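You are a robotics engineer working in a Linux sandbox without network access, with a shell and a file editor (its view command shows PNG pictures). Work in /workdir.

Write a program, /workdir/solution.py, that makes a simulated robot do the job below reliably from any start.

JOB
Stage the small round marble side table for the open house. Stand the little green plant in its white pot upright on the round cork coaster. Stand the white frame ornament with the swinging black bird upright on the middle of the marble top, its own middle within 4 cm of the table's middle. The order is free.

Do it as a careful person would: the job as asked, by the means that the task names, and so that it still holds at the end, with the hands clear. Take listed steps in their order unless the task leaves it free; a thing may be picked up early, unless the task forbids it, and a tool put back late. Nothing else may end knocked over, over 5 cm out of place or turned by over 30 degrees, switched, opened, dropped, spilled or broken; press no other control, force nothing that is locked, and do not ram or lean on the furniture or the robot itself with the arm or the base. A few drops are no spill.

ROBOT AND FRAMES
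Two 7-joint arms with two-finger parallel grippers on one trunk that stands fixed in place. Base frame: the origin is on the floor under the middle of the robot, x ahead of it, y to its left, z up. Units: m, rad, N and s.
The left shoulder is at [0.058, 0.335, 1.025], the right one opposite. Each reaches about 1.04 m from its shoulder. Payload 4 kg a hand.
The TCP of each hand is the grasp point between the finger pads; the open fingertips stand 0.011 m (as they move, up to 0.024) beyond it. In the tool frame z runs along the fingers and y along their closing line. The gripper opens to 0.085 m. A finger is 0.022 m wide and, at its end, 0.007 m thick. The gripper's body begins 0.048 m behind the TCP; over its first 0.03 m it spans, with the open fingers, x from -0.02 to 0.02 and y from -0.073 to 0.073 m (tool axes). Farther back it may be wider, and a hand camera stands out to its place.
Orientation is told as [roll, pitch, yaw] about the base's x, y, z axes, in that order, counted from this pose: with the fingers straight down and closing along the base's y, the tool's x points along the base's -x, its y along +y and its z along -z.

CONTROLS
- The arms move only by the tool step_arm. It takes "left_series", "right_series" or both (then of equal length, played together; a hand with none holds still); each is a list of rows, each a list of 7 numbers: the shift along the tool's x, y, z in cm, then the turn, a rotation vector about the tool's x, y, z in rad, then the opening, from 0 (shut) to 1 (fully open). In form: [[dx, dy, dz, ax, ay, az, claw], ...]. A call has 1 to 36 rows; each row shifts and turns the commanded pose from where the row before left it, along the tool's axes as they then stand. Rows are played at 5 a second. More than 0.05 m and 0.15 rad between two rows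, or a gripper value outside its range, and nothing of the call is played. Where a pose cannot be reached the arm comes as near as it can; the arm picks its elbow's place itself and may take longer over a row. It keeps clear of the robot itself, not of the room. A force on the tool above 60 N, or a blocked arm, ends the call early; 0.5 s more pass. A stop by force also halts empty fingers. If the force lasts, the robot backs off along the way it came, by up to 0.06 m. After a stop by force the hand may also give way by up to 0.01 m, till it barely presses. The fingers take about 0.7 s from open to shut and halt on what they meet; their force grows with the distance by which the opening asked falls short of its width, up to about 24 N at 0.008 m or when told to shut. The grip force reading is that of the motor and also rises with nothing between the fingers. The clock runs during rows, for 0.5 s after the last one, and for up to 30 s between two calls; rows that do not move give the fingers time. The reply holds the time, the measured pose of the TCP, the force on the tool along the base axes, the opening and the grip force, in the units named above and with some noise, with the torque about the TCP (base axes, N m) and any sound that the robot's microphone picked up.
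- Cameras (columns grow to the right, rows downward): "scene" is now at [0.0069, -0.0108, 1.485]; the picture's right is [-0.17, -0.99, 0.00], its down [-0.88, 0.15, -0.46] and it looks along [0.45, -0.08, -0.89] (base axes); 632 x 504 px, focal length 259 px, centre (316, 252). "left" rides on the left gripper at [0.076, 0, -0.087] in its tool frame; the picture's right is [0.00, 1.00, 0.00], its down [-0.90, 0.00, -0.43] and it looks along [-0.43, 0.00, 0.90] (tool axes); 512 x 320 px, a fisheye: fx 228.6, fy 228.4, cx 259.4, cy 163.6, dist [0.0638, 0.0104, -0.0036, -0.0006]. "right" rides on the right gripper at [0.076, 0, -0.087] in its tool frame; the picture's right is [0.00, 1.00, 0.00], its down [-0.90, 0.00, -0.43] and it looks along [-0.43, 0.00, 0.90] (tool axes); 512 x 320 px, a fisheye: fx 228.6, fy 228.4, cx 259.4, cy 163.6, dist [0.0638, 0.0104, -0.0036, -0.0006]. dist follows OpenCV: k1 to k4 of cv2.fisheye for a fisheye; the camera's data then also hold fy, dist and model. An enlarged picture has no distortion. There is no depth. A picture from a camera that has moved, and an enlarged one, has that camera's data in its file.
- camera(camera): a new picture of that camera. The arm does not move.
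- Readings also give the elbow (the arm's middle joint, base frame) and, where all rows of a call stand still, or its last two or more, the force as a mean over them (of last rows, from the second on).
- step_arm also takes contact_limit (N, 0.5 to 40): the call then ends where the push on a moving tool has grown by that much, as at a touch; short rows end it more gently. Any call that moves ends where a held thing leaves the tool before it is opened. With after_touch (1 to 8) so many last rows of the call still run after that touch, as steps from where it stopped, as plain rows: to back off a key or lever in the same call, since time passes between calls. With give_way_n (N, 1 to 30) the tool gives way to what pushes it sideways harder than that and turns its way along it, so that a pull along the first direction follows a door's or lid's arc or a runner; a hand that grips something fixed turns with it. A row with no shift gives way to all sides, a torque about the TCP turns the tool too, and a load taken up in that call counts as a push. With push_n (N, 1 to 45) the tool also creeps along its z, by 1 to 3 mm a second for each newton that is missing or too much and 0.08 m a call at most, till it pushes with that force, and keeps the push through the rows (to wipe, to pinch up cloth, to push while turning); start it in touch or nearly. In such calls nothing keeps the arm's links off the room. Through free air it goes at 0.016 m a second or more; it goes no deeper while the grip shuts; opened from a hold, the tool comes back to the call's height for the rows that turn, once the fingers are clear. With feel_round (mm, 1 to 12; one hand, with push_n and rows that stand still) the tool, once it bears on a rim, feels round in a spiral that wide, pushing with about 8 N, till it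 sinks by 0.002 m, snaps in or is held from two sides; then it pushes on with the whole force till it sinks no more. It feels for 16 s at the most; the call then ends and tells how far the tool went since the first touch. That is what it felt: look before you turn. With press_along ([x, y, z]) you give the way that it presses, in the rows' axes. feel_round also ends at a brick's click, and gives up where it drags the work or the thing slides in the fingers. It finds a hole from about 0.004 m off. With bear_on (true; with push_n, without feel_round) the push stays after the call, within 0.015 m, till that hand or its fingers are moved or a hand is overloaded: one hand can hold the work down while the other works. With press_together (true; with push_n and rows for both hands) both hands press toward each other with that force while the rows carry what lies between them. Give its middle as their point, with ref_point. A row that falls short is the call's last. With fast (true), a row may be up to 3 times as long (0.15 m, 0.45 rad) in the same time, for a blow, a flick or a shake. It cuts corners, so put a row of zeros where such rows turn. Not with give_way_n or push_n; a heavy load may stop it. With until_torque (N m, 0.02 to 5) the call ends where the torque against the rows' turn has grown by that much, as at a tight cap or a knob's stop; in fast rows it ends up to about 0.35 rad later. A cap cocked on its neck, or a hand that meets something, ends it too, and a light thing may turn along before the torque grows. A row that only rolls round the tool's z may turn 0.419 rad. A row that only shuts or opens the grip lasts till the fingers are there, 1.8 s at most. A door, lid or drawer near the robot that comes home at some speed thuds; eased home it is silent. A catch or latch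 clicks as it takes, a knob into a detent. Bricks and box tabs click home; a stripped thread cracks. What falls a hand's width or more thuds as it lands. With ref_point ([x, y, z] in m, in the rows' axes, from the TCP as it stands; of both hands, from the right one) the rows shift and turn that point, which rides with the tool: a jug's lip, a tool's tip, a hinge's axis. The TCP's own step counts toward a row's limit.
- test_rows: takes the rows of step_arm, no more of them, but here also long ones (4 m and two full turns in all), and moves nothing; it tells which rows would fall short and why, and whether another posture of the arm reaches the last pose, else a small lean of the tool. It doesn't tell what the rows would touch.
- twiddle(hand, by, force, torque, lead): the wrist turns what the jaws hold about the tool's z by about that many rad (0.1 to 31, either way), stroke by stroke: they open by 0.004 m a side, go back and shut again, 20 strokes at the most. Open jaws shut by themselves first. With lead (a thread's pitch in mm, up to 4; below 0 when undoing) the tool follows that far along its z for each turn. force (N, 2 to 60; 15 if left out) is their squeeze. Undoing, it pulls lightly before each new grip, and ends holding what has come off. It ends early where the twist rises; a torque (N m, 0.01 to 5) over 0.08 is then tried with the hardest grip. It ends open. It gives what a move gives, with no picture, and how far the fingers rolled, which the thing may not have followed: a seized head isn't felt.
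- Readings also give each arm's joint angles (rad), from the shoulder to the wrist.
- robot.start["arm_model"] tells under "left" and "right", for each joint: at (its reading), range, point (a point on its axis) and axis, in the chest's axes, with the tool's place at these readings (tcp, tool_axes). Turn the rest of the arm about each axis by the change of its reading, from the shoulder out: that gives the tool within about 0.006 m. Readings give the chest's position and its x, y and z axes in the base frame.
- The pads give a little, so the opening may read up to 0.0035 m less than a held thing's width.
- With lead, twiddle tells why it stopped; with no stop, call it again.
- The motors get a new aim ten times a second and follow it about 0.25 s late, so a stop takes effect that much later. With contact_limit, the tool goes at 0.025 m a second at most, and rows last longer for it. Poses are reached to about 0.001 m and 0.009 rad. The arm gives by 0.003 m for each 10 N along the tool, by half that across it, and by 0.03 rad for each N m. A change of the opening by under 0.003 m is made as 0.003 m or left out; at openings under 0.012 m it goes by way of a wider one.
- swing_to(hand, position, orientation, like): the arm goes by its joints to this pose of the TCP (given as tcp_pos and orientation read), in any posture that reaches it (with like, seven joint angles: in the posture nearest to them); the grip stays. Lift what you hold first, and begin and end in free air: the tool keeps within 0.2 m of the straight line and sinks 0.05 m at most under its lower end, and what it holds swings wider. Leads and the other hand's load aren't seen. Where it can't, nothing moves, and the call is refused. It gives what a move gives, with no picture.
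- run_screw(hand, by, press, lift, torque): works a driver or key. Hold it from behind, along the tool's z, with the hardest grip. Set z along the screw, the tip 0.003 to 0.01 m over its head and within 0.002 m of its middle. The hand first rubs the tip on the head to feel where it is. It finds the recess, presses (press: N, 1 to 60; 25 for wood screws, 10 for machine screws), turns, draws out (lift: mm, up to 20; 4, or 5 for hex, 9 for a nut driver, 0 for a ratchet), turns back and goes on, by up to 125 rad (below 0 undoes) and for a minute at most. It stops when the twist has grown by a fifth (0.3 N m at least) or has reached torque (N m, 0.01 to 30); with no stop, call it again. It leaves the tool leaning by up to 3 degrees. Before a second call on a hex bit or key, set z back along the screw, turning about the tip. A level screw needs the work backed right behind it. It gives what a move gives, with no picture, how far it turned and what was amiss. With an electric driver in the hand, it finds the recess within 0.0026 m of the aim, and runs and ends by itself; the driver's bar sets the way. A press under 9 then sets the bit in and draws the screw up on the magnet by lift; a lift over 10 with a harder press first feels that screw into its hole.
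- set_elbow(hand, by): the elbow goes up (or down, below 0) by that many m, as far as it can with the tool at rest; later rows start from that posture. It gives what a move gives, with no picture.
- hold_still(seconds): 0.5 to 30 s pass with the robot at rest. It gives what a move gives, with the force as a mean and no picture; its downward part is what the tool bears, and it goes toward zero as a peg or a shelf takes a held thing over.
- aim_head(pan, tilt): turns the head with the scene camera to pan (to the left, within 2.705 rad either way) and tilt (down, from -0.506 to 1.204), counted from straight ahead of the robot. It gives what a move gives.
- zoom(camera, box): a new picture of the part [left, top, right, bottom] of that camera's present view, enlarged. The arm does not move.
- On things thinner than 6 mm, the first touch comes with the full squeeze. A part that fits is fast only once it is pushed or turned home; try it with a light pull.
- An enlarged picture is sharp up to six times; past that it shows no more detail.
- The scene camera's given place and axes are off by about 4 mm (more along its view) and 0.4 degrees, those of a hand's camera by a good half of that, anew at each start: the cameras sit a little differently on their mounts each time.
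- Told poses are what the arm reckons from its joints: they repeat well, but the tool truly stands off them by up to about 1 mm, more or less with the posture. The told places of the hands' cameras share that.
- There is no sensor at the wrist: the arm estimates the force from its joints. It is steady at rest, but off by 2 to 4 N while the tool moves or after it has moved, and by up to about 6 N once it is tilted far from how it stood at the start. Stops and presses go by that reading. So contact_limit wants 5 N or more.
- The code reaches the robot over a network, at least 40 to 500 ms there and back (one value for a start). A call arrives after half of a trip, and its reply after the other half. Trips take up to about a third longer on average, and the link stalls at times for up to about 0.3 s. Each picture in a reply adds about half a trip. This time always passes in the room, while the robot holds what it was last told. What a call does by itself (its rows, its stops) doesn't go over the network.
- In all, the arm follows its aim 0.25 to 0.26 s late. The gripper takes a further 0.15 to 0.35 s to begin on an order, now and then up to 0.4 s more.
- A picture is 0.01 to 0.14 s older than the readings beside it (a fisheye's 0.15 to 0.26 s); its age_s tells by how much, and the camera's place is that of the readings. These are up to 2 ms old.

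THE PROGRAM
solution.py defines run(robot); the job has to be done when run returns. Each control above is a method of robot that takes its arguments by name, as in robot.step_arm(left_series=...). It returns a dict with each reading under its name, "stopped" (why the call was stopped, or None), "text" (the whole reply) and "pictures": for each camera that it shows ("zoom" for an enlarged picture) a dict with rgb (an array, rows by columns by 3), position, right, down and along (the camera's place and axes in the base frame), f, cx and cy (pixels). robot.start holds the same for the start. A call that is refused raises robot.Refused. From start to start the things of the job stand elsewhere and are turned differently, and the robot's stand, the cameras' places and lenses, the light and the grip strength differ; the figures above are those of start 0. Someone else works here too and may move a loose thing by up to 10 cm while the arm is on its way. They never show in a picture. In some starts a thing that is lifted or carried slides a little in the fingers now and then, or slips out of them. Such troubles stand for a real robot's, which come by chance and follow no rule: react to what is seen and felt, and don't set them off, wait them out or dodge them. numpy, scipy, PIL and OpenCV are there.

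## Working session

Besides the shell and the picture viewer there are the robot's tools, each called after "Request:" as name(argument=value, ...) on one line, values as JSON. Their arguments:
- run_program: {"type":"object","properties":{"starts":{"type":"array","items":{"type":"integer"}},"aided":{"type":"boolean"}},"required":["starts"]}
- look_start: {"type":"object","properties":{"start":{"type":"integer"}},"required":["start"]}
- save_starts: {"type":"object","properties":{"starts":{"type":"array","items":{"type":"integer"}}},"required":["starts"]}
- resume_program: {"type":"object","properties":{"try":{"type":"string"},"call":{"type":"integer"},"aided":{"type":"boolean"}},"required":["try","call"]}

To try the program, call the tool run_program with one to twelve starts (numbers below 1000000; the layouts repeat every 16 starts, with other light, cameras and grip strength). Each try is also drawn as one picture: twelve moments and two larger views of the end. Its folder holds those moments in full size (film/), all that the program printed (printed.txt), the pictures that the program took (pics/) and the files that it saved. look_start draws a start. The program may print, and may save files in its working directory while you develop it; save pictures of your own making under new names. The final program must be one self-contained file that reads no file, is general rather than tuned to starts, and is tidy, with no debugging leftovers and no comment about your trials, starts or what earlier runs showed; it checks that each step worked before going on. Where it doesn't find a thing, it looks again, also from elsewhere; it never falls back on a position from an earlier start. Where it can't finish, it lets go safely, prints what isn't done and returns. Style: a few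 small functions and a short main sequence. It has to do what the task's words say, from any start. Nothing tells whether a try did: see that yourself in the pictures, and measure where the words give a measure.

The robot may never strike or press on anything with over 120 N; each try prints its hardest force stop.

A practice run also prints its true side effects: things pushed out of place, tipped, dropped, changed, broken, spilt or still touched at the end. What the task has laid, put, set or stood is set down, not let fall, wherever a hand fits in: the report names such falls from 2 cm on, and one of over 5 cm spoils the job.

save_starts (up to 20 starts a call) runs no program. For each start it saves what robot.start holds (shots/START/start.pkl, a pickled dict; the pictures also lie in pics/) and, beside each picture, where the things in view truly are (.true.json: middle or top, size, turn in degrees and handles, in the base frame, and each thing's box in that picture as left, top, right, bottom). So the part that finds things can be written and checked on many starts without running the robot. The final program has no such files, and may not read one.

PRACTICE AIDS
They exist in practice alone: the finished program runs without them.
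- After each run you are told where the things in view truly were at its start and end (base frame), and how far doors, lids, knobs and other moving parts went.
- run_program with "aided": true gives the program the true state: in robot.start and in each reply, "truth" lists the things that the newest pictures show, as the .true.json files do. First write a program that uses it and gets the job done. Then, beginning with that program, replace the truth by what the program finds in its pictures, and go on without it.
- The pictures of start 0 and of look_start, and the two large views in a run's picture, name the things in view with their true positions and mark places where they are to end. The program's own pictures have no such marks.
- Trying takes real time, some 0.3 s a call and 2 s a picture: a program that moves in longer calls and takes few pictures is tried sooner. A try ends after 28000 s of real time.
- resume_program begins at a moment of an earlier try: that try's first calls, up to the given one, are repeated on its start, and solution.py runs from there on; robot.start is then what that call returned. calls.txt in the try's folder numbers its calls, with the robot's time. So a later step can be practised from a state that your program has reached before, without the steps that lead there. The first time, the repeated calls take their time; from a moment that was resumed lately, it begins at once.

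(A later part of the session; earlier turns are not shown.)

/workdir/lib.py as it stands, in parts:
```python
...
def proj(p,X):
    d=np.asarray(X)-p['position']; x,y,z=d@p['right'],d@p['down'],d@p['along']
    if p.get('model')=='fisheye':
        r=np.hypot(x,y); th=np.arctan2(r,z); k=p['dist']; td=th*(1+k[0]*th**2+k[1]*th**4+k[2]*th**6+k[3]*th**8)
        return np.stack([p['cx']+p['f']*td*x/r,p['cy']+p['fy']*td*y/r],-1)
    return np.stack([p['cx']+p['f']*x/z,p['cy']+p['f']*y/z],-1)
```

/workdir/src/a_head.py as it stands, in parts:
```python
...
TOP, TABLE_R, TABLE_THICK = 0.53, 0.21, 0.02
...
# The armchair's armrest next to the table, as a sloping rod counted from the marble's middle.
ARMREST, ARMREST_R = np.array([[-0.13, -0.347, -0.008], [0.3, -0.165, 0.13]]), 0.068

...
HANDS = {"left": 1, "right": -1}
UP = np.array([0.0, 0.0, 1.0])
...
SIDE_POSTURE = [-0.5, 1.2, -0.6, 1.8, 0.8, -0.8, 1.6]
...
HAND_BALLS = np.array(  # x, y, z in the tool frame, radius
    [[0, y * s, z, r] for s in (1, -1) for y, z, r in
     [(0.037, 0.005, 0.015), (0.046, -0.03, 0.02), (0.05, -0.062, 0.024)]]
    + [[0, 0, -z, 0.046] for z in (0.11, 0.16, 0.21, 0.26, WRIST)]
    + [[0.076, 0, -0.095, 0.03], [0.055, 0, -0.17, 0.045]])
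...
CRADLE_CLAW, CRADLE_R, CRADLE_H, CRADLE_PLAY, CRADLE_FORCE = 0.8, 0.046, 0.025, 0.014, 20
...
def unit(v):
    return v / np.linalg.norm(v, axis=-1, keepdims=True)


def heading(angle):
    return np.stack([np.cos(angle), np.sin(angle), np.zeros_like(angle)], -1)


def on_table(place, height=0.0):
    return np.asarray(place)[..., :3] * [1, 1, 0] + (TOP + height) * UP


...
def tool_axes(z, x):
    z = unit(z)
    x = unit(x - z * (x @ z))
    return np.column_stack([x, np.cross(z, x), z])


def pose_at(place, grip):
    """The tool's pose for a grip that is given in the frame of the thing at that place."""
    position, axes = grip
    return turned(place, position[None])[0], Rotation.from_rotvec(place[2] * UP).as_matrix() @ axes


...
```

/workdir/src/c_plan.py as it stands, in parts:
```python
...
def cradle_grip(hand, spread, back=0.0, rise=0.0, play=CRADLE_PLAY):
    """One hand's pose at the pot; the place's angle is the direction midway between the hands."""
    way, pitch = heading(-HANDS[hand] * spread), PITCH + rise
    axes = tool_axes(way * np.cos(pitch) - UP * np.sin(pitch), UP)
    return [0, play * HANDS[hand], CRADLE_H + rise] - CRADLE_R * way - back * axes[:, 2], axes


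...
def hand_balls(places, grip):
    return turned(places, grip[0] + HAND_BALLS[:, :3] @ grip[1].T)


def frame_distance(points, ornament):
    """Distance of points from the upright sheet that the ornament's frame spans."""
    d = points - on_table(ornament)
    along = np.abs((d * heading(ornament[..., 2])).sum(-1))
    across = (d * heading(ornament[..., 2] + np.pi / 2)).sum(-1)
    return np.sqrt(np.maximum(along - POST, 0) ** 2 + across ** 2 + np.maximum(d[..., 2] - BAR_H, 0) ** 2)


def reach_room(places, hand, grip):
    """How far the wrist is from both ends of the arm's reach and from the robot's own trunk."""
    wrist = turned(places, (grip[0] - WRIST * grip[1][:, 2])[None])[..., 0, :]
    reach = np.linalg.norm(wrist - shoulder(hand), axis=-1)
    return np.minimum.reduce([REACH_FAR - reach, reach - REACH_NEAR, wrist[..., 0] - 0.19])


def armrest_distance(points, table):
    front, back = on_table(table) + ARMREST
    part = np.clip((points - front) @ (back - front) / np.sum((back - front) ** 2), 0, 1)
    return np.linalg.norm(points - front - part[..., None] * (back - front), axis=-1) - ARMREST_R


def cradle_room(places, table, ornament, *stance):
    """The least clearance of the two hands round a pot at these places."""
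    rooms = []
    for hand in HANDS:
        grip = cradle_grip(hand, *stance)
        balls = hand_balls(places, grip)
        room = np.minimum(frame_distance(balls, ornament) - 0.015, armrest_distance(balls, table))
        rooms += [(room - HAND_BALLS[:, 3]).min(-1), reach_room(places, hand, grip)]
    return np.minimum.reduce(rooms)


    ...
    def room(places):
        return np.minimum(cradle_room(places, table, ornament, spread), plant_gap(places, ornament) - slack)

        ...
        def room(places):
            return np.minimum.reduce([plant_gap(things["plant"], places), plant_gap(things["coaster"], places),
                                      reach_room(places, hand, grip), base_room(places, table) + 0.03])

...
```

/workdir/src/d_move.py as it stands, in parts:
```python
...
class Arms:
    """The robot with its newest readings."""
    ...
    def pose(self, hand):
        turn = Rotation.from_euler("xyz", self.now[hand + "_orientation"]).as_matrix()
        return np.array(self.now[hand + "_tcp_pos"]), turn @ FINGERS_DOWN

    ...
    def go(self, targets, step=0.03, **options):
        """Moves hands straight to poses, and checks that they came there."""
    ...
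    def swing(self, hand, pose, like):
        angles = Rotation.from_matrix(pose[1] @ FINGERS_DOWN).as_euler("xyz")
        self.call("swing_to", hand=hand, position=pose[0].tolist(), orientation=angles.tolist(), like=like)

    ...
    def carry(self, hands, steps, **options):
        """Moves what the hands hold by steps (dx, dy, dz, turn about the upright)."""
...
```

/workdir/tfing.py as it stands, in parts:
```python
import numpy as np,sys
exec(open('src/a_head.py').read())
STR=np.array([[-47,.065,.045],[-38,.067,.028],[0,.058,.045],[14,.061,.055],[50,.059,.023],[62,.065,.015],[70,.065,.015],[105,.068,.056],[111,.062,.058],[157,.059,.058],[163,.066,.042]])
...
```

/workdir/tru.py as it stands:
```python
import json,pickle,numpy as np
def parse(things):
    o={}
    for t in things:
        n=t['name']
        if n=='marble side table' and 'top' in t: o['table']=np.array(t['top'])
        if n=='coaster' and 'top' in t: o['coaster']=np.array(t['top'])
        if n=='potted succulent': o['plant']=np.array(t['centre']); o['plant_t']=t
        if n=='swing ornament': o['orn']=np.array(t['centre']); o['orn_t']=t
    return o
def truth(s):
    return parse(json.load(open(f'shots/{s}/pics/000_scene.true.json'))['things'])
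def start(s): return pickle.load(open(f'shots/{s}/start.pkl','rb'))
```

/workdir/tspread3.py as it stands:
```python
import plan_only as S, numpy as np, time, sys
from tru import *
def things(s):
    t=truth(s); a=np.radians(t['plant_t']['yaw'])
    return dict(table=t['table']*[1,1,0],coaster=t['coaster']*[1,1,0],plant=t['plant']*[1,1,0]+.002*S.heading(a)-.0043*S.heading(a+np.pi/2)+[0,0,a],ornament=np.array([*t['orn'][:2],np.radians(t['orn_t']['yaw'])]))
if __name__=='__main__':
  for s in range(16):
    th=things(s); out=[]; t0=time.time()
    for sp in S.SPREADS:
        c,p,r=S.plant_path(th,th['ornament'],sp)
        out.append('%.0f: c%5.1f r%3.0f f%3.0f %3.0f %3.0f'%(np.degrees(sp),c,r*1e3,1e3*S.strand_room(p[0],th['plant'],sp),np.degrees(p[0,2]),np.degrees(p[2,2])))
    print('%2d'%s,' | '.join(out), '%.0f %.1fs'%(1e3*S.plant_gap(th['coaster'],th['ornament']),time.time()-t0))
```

Request:
run_program(starts=[3], aided=true)

```text
start 3: the program ran to its end; ended at 216 s after 86 calls; force stops 0; side effects: none; picture: runs/018_start3/film.png
truly, at the start (base frame, m): potted succulent middle [0.718, 0.231, 0.605], turned 155.0 degrees; coaster top [0.659, 0.061, 0.536], turned -45.0 degrees; swing ornament middle [0.878, 0.138, 0.659], turned 36.0 degrees; marble side table top [0.754, 0.172, 0.53], turned -45.0 degrees; bird swing middle [0.879, 0.137, 0.634], turned to -1.9 degrees (shut -70.0, open 70.0); coaster middle [0.659, 0.061, 0.533], turned -45.0 degrees; marble side table middle [0.754, 0.172, 0.265], turned -45.0 degrees
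truly, at the end (base frame, m): potted succulent middle [0.718, 0.231, 0.605], turned 155.0 degrees; coaster top [0.659, 0.061, 0.536], turned -45.0 degrees; swing ornament middle [0.878, 0.138, 0.659], turned 36.0 degrees; marble side table top [0.754, 0.172, 0.53], turned -45.0 degrees; coaster middle [0.659, 0.061, 0.533], turned -45.0 degrees; bird swing middle [0.879, 0.137, 0.634], turned to -1.9 degrees (shut -70.0, open 70.0); marble side table middle [0.754, 0.172, 0.265], turned -45.0 degrees
truly, parts that move: bird swing turns from -70 (shut) to 70 (open) degrees: -1.9 at the start, -1.9 to -1.9 on the way, -1.9 at the end
(-0.220,-0.292) none (-0.220,-0.332) none (-0.220,-0.372) none (-0.220,-0.412) none (-0.220,-0.452) none
(-0.170,-0.275) none (-0.170,-0.315) none (-0.170,-0.355) none (-0.170,-0.395) none (-0.170,-0.434) none
(-0.120,-0.257) none (-0.120,-0.297) 0.036 (-0.120,-0.337) 0.059 (-0.120,-0.377) 0.035 (-0.120,-0.417) none
(-0.060,-0.236) 0.006 (-0.060,-0.276) 0.057 (-0.060,-0.316) 0.071 (-0.060,-0.356) 0.062 (-0.060,-0.396) 0.024
the right hand did not reach its place (out of reach)
(0.000,-0.255) none (0.000,-0.295) 0.094 (0.000,-0.335) 0.084 (0.000,-0.375) 0.026
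the right hand did not reach its place (out of reach)
the right hand did not reach its place (out of reach)
the right hand did not reach its place (out of reach)
the right hand did not reach its place (out of reach)
the right hand did not reach its place (out of reach)
```

```bash
cd /workdir; python3 - <<'E'
a=open('src/a_head.py').read()
a=a.replace("np.array([[-0.13, -0.347, -0.008], [0.3, -0.165, 0.13]]), 0.068","np.array([[-0.148, -0.354, -0.021], [0.3, -0.165, 0.12]]), 0.068")
open('src/a_head.py','w').write(a)
c=open('src/c_plan.py').read()
old=c[c.index('def armrest_distance'):c.index('def cradle_room')]
c=c.replace(old,'''def armrest_distance(points, table):
    d, axis = points - on_table(table) - ARMREST[0], unit(ARMREST[1] - ARMREST[0])
    off = np.linalg.norm(np.cross(d, axis), axis=-1) - ARMREST_R
    return np.hypot(np.maximum(off, 0), np.minimum(d @ axis, 0))


''')
open('src/c_plan.py','w').write(c)
E
cat src/a_head.py src/c_plan.py > plan_only.py; python3 tspread3.py; cat > tlim.py <<'E'
from tspread3 import *
for s in map(int,sys.argv[1:]):
    th=things(s); sp=np.radians(78); print(s,(th['coaster']-th['table']).round(3),th['table'])
    for mid in range(-36,9,6):
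        pl=th['coaster']+[0,0,np.radians(mid)]; o=[]
        for st in((0,0),(.045,0),(.045,.13),(.045,.26)):
            r=[]
            for h in S.HANDS:
                g=S.cradle_grip(h,sp,*st); b=S.hand_balls(pl,g)
                r+=[(S.frame_distance(b,th['ornament'])-.015-S.HAND_BALLS[:,3]).min(),S.reach_room(pl,h,g)]
            r.append((S.armrest_distance(b,th['table'])-S.HAND_BALLS[:,3]).min())
            o.append(' '.join('%4.0f'%(x*1e3) for x in r))
        print('%3d'%mid,' |'.join(o))
E
python3 tlim.py 12 14 6
```

```text
 0 84: c  5.2 r -4 f  8   2   0 | 78: c  3.5 r  0 f 11   2   0 | 72: c  2.0 r  8 f 11   8   4 | 66: c  2.8 r 10 f  5   8   0 4 2.4s
 1 84: c  0.3 r 37 f  8   2  -4 | 78: c  0.2 r 33 f 11   4   4 | 72: c  0.3 r 24 f 11   8   0 | 66: c  5.7 r -7 f  5   8   0 92 2.4s
 2 84: c  1.3 r 12 f 10  -8  -8 | 78: c  1.1 r 14 f 10   0  -4 | 72: c  1.5 r 11 f  8  -2   0 | 66: c  9.2 r-20 f  5 -24   0 70 2.4s
 3 84: c 14.1 r-20 f -3   0 -12 | 78: c  7.6 r  4 f -4  -2 -16 | 72: c  5.6 r -7 f -3 -10 -20 | 66: c  1.3 r 12 f  4 -12 -20 80 2.4s
 4 84: c 18.0 r-36 f  1  -6 -12 | 78: c 11.0 r-23 f -2 -10 -16 | 72: c  4.4 r -4 f -1 -12 -20 | 66: c  0.9 r 16 f  7 -14 -16 38 2.5s
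 5 84: c  5.1 r -6 f -2  -4  -8 | 78: c  2.8 r 11 f  1  -8   0 | 72: c  1.3 r 22 f  4  -6 -16 | 66: c  2.5 r 28 f  1  -4  -4 77 2.4s
 6 84: c 13.4 r-24 f  8   0 -20 | 78: c 10.9 r-21 f  8   6 -28 | 72: c  6.2 r -8 f  8  12 -28 | 66: c  5.2 r -0 f  3  14 -28 114 2.4s
 7 84: c  4.6 r 13 f -1   0 -32 | 78: c  3.1 r 12 f  3  -2 -24 | 72: c  2.2 r 13 f  4  -6 -20 | 66: c  2.7 r 10 f  4 -12 -12 78 2.3s
 8 84: c  8.9 r-17 f  8   2 -20 | 78: c  6.8 r-11 f 11   2 -20 | 72: c  6.2 r -9 f  7   4 -20 | 66: c  7.4 r -8 f  2 -18 -12 25 2.3s
 9 84: c  3.1 r  5 f  6  -6 -20 | 78: c  2.1 r  8 f  8  -2 -16 | 72: c  2.0 r 10 f  8   4 -12 | 66: c  2.2 r  7 f  9 -20  -4 45 2.4s
10 84: c  2.5 r 12 f  5  -2  -8 | 78: c  0.9 r 19 f  9   0  -8 | 72: c  0.6 r 23 f  7   4  -8 | 66: c  3.0 r  4 f  1   4   0 79 2.4s
11 84: c  3.6 r 20 f -1 -20 -20 | 78: c  3.6 r 19 f -1 -26 -16 | 72: c  2.3 r  5 f  3   8   0 | 66: c  0.2 r 27 f  9   8   0 58 2.4s
12 84: c 13.3 r-25 f  8   2 -24 | 78: c 12.7 r-24 f 11   2 -16 | 72: c  9.3 r-17 f  9   6 -20 | 66: c 10.6 r-18 f  4 -20 -16 82 2.3s
13 84: c  4.6 r -3 f  8  -6 -12 | 78: c  0.4 r 22 f  8  -8 -20 | 72: c  0.5 r 21 f  8 -14 -16 | 66: c  1.7 r 36 f  3 -14 -16 36 2.4s
14 84: c 12.2 r-24 f  8  -6 -20 | 78: c 12.0 r-23 f 10  -2 -16 | 72: c 12.3 r-24 f  8   4  -8 | 66: c 12.2 r-24 f  9 -22  -4 76 2.5s
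15 84: c  3.9 r  2 f  1 -12 -20 | 78: c  3.9 r  1 f  1  -6 -16 | 72: c  4.2 r -1 f  1   0 -12 | 66: c  4.4 r 15 f -1 -32  -4 69 2.7s
12 [-0.059 -0.143  0.   ] [ 0.542 -0.016  0.   ]
-36  -42   50  183   51   -2 | -29   57  221   22    8 | -35  115  219  -35  108 |  69  129  223  -52  226
-30  -26   81  186   76  -11 | -22   91  225   50   -1 | -19  150  222   -8  103 |  64  161  227  -25  222
-24  -10  110  189  102  -19 | -37  125  228   80  -10 | -29  184  225   23   98 |  62  193  230    5  218
-18   -0  139  192  131  -24 | -22  158  231  112  -17 | -22  219  228   55   93 |  61  225  232   36  215
-12    3  166  189  162  -24 |  -5  189  228  146  -20 |  -7  216  225   88   89 |  63  212  229   68  211
 -6   10  192  185  194  -25 |  12  219  224  182  -24 |   9  184  221  121   85 |  66  183  225  100  208
  0   20  215  180  223  -33 |  28  220  219  220  -24 |  25  155  216  155   81 |  70  156  221  133  205
  6   32  194  176  197  -39 |  42  182  214  200  -24 |  41  129  211  188   78 |  76  133  216  164  202
14 [-0.07  -0.144  0.   ] [0.495 0.026 0.   ]
-36   72  110  149   -7    3 |  84  116  185  -36   13 |  82  181  182  -85  112 | 102  197  188 -111  230
-30   82  139  142   18   -6 |  98  149  177   -8    3 |  96  215  174  -63  107 | 111  229  181  -88  226
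-24   93  167  136   44  -14 | 110  181  169   22   -5 | 108  218  166  -37  102 | 120  206  173  -61  222
-18  100  195  129   73  -21 | 120  213  160   54  -13 | 119  184  158   -7   97 | 129  174  165  -31  218
-12  107  221  122  104  -24 | 131  224  151   88  -20 | 129  151  149   24   93 | 138  143  157    1  215
 -6  114  204  115  136  -24 | 140  196  141  124  -21 | 138  119  139   57   89 | 147  114  148   33  211
  0  121  170  107  170  -29 | 150  162  131  162  -24 | 148   90  129   89   85 | 156   87  139   65  208
  6  128  136  100  204  -35 | 159  124  121  200  -24 | 157   63  120  122   82 | 164   63  130   97  205
6 [-0.042 -0.135  0.   ] [0.678 0.166 0.   ]
-36  -37  -58  215  204   -4 | -38  -64  253  175    5 | -35   -7  250  119  104 |  81   14  254  129  222
-30  -17  -28  218  229  -13 | -17  -32  257  199   -4 | -17   25  254  134   98 |  79   45  258  142  217
-24    3    1  222  214  -21 |  -4    2  261  217  -13 |   2   59  258  154   93 |  79   76  261  160  214
-18   22   31  219  195  -24 |   1   35  258  228  -20 |   6   93  255  179   89 |  79  108  259  182  210
-12   34   62  215  172  -24 |  13   70  253  201  -24 |  16  128  250  207   84 |  81  141  254  208  206
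 -6   40   92  209  147  -29 |  28  104  247  171  -24 |  29  163  244  230   80 |  85  173  248  232  203
  0   48  121  203  120  -37 |  44  137  240  140  -24 |  44  197  237  197   77 |  91  205  241  202  200
  6   59  149  197   91  -44 |  61  170  232  107  -24 |  59  231  229  163   74 |  99  231  234  170  197
```

```bash
cd /workdir/src; cat > e_arm2.py <<'E'

def run(robot):
    global PITCH
    arms=Arms(robot); T=robot.start['truth']; T=T['things'] if isinstance(T,dict) else T
    def get(n,T):
        t=[x for x in T if x['name']==n][0]; return np.array([*(t.get('top') or t['centre'])[:2],0])
    table=get('marble side table',T)
    way=heading(np.radians(78)); lp=on_table(table,.33)-.25*way, tool_axes(way*np.cos(.5)-UP*np.sin(.5),UP)
    arms.go({h:(arms.pose(h)[0]*[1,1,0]+.97*UP,arms.pose(h)[1]) for h in HANDS})
    arms.swing('right',(lp[0]+.09*UP,lp[1]),SIDE_POSTURE); arms.go({'right':lp})
    T=robot.camera(camera='right')['truth']; T=T['things'] if isinstance(T,dict) else T
    co=get('coaster',T); arms.claw['right']=.8
    for p in (30,35):
      PITCH=np.radians(p)
      for d in (72,64,56,48,42):
        try:
            def g(h): q,a=cradle_grip('right',np.radians(d),0,0,0); return q+(h-CRADLE_H)*UP,a
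            arms.go({'right':pose_at(co,g(.085))})
            s=arms.carry(['right'],np.tile([0,0,-.004,0],(15,1)),contact_limit=6)
            hs=np.arange(.085,.0,-.001); room=[(armrest_distance(hand_balls(co,g(h)),table)-HAND_BALLS[:,3]) for h in hs]
            k=next((i for i,r in enumerate(room) if r.min()<0),-1)
            q=arms.pose('right')[0]
            print(p,d,'h=%.3f'%(q[2]-TOP),'model %.3f ball %d'%(hs[k],room[k].argmin()),'reach %.3f'%reach_room(co,'right',g(.025)),(s or '')[:60],arms.now['right_contact_force'],arms.now['right_wrist_torque'],arms.now['right_joint angles'])
            arms.go({'right':pose_at(co,g(.085))})
        except Trouble as e: print(p,d,e,arms.now['right_joint angles'])
E
cat a_head.py c_plan.py d_move.py e_arm2.py > ../solution.py
```

```text
(no output)
```

Request:
run_program(starts=[14,12], aided=true)

```text
start 14: the program ran to its end; ended at 71 s after 34 calls; force stops 0; side effects: none; picture: runs/019_start14/film.png
truly, at the start (base frame, m): potted succulent middle [0.534, 0.093, 0.605], turned 42.0 degrees; coaster top [0.425, -0.118, 0.536], turned -43.0 degrees; swing ornament middle [0.632, -0.078, 0.659], turned 48.0 degrees; marble side table top [0.495, 0.026, 0.53], turned -45.0 degrees; bird swing middle [0.633, -0.078, 0.634], turned to -1.9 degrees (shut -70.0, open 70.0); coaster middle [0.425, -0.118, 0.533], turned -43.0 degrees; marble side table middle [0.495, 0.026, 0.265], turned -45.0 degrees
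truly, at the end (base frame, m): potted succulent middle [0.534, 0.093, 0.605], turned 42.0 degrees; coaster top [0.425, -0.118, 0.536], turned -43.0 degrees; swing ornament middle [0.632, -0.078, 0.659], turned 48.0 degrees; marble side table top [0.495, 0.026, 0.53], turned -45.0 degrees; coaster middle [0.425, -0.118, 0.533], turned -43.0 degrees; marble side table middle [0.495, 0.026, 0.265], turned -45.0 degrees; bird swing middle [0.633, -0.078, 0.634], turned to -1.9 degrees (shut -70.0, open 70.0)
truly, parts that move: bird swing turns from -70 (shut) to 70 (open) degrees: -1.9 at the start, -1.9 to -1.9 on the way, -1.9 at the end
30 72 h=0.025 model 0.061 ball 2 reach 0.138  [-0.9, -1.6, -0.4] [0.33, -0.07, -0.13] [-1.082, 1.976, -0.733, 1.929, 0.4, 0.009, 1.955]
30 64 h=0.024 model 0.052 ball 2 reach 0.097  [-1.3, -0.3, 0.0] [0.01, 0.05, -0.02] [-1.147, 2.04, -0.686, 2.026, 0.384, -0.202, 1.991]
30 56 h=0.024 model 0.042 ball 2 reach 0.059  [-1.0, 0.2, -0.9] [0.35, -0.2, -0.17] [-1.211, 2.122, -0.637, 2.098, 0.428, -0.384, 1.988]
30 48 h=0.024 model 0.027 ball 2 reach 0.025  [-1.5, 0.0, -0.8] [0.32, -0.07, -0.18] [-1.175, 2.178, -0.548, 2.168, 0.592, -0.672, 1.824]
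30 42 h=0.085 model 0.010 ball 2 reach 0.001  [-1.4, 1.1, -1.5] [0.01, -0.27, -0.38] [-0.038, 1.831, -0.028, 2.388, 0.674, -1.878, 0.719]
35 72 h=0.024 model 0.055 ball 2 reach 0.142  [-1.7, 0.0, -0.3] [0.33, -0.29, -0.29] [-0.077, 1.607, 0.187, 2.009, 1.176, -1.286, 0.428]
35 64 h=0.024 model 0.047 ball 2 reach 0.104  [-1.1, -0.6, 0.1] [0.09, 0.0, 0.03] [-0.084, 1.662, 0.143, 2.093, 1.021, -1.372, 0.529]
35 56 h=0.024 model 0.036 ball 2 reach 0.067  [-1.1, 0.6, -1.7] [0.3, -0.02, -0.09] [-0.086, 1.724, 0.077, 2.175, 0.857, -1.473, 0.604]
35 48 h=0.024 model 0.021 ball 2 reach 0.034  [-0.7, 0.7, -1.3] [0.08, -0.19, -0.08] [-0.093, 1.803, -0.009, 2.227, 0.717, -1.588, 0.675]
35 42 h=0.024 model 0.004 ball 2 reach 0.012  [-0.4, 1.5, -1.2] [0.06, -0.1, -0.11] [-0.173, 1.874, -0.141, 2.264, 0.621, -1.613, 0.808]

start 12: the program ran to its end; ended at 81 s after 34 calls; force stops 0; side effects: none; picture: runs/019_start12/film.png
truly, at the start (base frame, m): potted succulent middle [0.459, 0.104, 0.605], turned -45.0 degrees; coaster top [0.483, -0.159, 0.536], turned -166.0 degrees; swing ornament middle [0.63, 0.023, 0.659], turned 34.0 degrees; marble side table top [0.542, -0.016, 0.53], turned -45.0 degrees; bird swing middle [0.631, 0.023, 0.634], turned to -1.9 degrees (shut -70.0, open 70.0); coaster middle [0.483, -0.159, 0.533], turned -166.0 degrees; marble side table middle [0.542, -0.016, 0.265], turned -45.0 degrees
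truly, at the end (base frame, m): potted succulent middle [0.459, 0.104, 0.605], turned -45.0 degrees; coaster top [0.483, -0.159, 0.536], turned -166.0 degrees; swing ornament middle [0.63, 0.023, 0.659], turned 34.0 degrees; marble side table top [0.542, -0.016, 0.53], turned -45.0 degrees; coaster middle [0.483, -0.159, 0.533], turned -166.0 degrees; marble side table middle [0.542, -0.016, 0.265], turned -45.0 degrees; bird swing middle [0.631, 0.023, 0.634], turned to -1.9 degrees (shut -70.0, open 70.0)
truly, parts that move: bird swing turns from -70 (shut) to 70 (open) degrees: -1.9 at the start, -1.9 to -1.9 on the way, -1.9 at the end
30 72 h=0.026 model 0.066 ball 2 reach 0.196  [-0.2, -0.8, 1.2] [-0.03, -0.06, -0.03] [-1.07, 1.925, -0.831, 1.77, 0.412, 0.199, 1.878]
30 64 h=0.024 model 0.058 ball 2 reach 0.155  [-0.3, -0.9, 1.3] [-0.04, -0.01, 0.07] [-1.138, 1.983, -0.792, 1.864, 0.456, 0.019, 1.843]
30 56 h=0.024 model 0.048 ball 2 reach 0.117  [0.7, 1.1, 0.0] [0.1, 0.01, 0.09] [-1.18, 2.03, -0.744, 1.965, 0.435, -0.201, 1.864]
30 48 h=0.024 model 0.034 ball 2 reach 0.083  [0.0, -0.8, 0.0] [0.26, -0.08, 0.19] [-1.213, 2.103, -0.695, 2.056, 0.456, -0.435, 1.861]
30 42 h=0.025 model 0.020 ball 2 reach 0.059  [0.5, -1.0, 0.6] [0.14, 0.07, 0.38] [-1.243, 2.176, -0.674, 2.105, 0.454, -0.586, 1.895]
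35 72 h=0.024 model 0.061 ball 2 reach 0.200  [-0.1, 0.0, 0.8] [0.04, 0.03, -0.05] [-1.005, 1.861, -0.791, 1.812, 0.368, 0.11, 1.854]
35 64 h=0.024 model 0.053 ball 2 reach 0.162  [-0.2, -2.3, 1.2] [0.16, -0.05, 0.18] [-1.023, 1.878, -0.749, 1.918, 0.393, -0.103, 1.787]
35 56 h=0.024 model 0.043 ball 2 reach 0.125  [-0.9, -2.1, 1.3] [0.17, -0.09, 0.05] [-1.063, 1.939, -0.721, 2.014, 0.356, -0.319, 1.822]
35 48 h=0.024 model 0.029 ball 2 reach 0.092  [0.6, -1.6, 0.8] [0.13, 0.24, 0.24] [-1.084, 2.018, -0.702, 2.101, 0.337, -0.553, 1.836]
35 42 h=0.024 model 0.014 ball 2 reach 0.070  [0.5, -1.0, 1.5] [0.01, 0.11, 0.28] [-1.093, 2.087, -0.688, 2.15, 0.349, -0.716, 1.841]
```

```bash
cd /workdir; cat > arm_v.py <<'E'
import pickle,numpy as np,cv2,sys
from lib import proj
import plan_only as S
from tru import *
ims=[]
PR=np.array([(-.12,-.297,.036),(-.12,-.337,.059),(-.12,-.377,.035),(-.06,-.236,.006),(-.06,-.276,.057),(-.06,-.316,.071),(-.06,-.356,.062),(-.06,-.396,.024),(0,-.295,.094),(0,-.335,.084),(0,-.375,.026)])
for s in (3,12,14,6,1,8):
    v=start(s)['pictures']['scene']; tb=truth(s)['table']; sc=3
    im=cv2.resize(v['rgb'],None,fx=sc,fy=sc,interpolation=cv2.INTER_CUBIC).copy()
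    for p in (proj(v,tb+PR)+.5)*sc: cv2.circle(im,tuple(p.astype(int)),2,(255,0,0),-1)
    u=((proj(v,tb+[0,-.2,0])+.5)*sc).astype(int); ims.append(im[u[1]-200:u[1]+200,u[0]-250:u[0]+250])
cv2.imwrite('m.png',np.vstack([np.hstack(ims[:3]),np.hstack(ims[3:])])[...,::-1])
E
python3 arm_v.py
```

```text
(no output)
```

View /workdir/m.png

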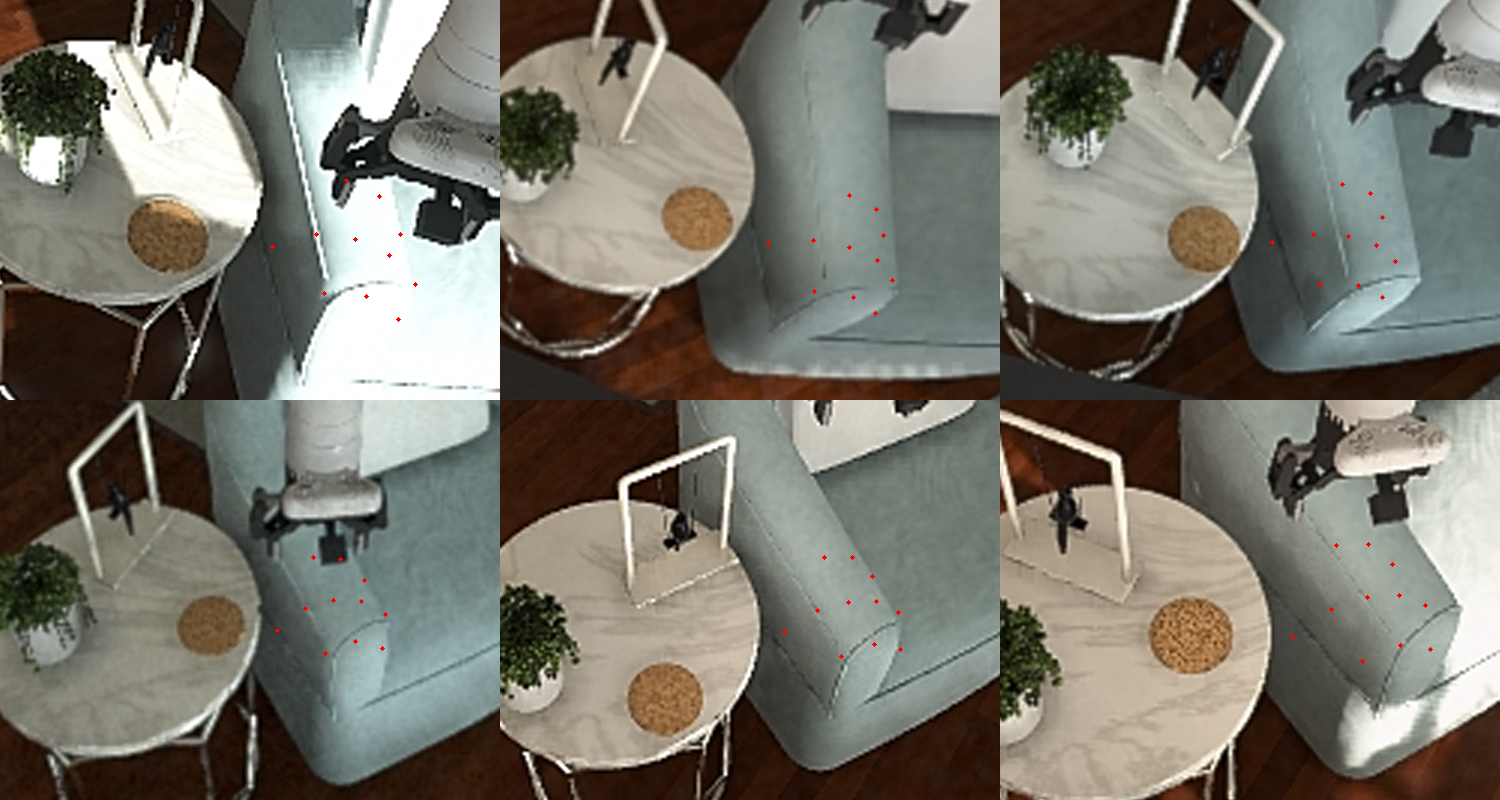

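```bash
cd /workdir; python3 - <<'E'
a=open('src/a_head.py').read()
a=a.replace("np.array([[-0.148, -0.354, -0.021], [0.3, -0.165, 0.12]]), 0.068","np.array([[-0.14, -0.366, -0.024], [0.3, -0.18, 0.115]]), 0.062")
a=a.replace("(0.05, -0.062, 0.024)","(0.049, -0.062, 0.02)")
open('src/a_head.py','w').write(a)
E
cat src/a_head.py src/c_plan.py > plan_only.py; python3 tspread3.py
```

```text
 0 84: c  3.6 r  1 f  8   2   8 | 78: c  1.8 r  9 f 11   2   8 | 72: c  1.7 r 10 f 11   8   4 | 66: c  2.8 r 10 f  5   8   0 4 2.5s
 1 84: c  0.3 r 48 f  8   2   0 | 78: c  0.2 r 41 f 11   4   4 | 72: c  0.3 r 24 f 11   8   0 | 66: c  5.7 r -7 f  5   8   0 92 2.3s
 2 84: c  0.2 r 30 f 10  -8  -8 | 78: c  0.2 r 33 f 10   0   0 | 72: c  1.5 r 11 f  8  -2   0 | 66: c  9.2 r-20 f  5 -24   0 70 2.5s
 3 84: c 11.0 r-20 f -3   0  -8 | 78: c  6.2 r  4 f -4  -2 -12 | 72: c  5.4 r -7 f -3 -10  -8 | 66: c  1.3 r 12 f  4 -12  -4 80 2.4s
 4 84: c 15.9 r-32 f  1  -6  -8 | 78: c  9.3 r-20 f -1  -8 -16 | 72: c  4.4 r -4 f -1 -12 -16 | 66: c  0.8 r 16 f  5 -12 -16 38 2.2s
 5 84: c  4.9 r -7 f -1  -2   0 | 78: c  2.8 r 11 f  1  -8   0 | 72: c  1.2 r 27 f  4  -6  -8 | 66: c  2.5 r 33 f  1  -4  -4 77 2.5s
 6 84: c  6.2 r -8 f  8   0 -20 | 78: c  3.8 r  0 f  8   6 -24 | 72: c  2.6 r  5 f  8  12 -24 | 66: c  2.5 r 16 f  3  14 -24 114 2.3s
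 7 84: c  3.6 r 21 f -1   0 -24 | 78: c  1.9 r 32 f  3  -2 -20 | 72: c  1.3 r 33 f  4  -6 -16 | 66: c  1.3 r 30 f  4 -12  -8 78 2.4s
 8 84: c  4.9 r -5 f  8   2 -12 | 78: c  3.0 r  2 f 11   2 -12 | 72: c  1.9 r 10 f  7   4 -16 | 66: c  3.1 r 10 f  2 -18  -8 25 2.4s
 9 84: c  0.8 r 20 f  8  -4 -12 | 78: c  0.4 r 25 f 10   0 -12 | 72: c  0.4 r 27 f  8   4  -8 | 66: c  0.3 r 25 f  9 -20   0 45 2.4s
10 84: c  1.3 r 17 f  5  -2  -4 | 78: c  0.4 r 22 f  9   0   0 | 72: c  0.5 r 24 f  7   4   0 | 66: c  2.8 r  4 f  1   4   0 79 2.3s
11 84: c  3.6 r 20 f -1 -20 -20 | 78: c  3.6 r 19 f -1 -26 -16 | 72: c  2.3 r  5 f  3   8   0 | 66: c  0.2 r 28 f  9   8   0 58 2.4s
12 84: c  8.6 r-16 f  8   2 -12 | 78: c  6.0 r -8 f 11   4 -12 | 72: c  3.3 r  2 f  9   6 -16 | 66: c  4.1 r  3 f  4 -20 -12 82 2.4s
13 84: c  4.5 r -3 f  8  -6 -12 | 78: c  0.4 r 22 f  8  -8 -16 | 72: c  0.5 r 21 f  8 -14 -16 | 66: c  1.7 r 36 f  3 -14 -16 36 2.4s
14 84: c  5.1 r -5 f  8  -6 -16 | 78: c  4.6 r -4 f 10  -2 -12 | 72: c  5.4 r -7 f  8   4  -4 | 66: c  5.1 r -5 f  9 -22   0 76 2.2s
15 84: c  2.9 r  2 f  3 -10 -16 | 78: c  3.0 r  6 f  1  -6 -12 | 72: c  3.0 r  4 f  1   0  -8 | 66: c  3.0 r  3 f  1   6   0 69 2.4s
```

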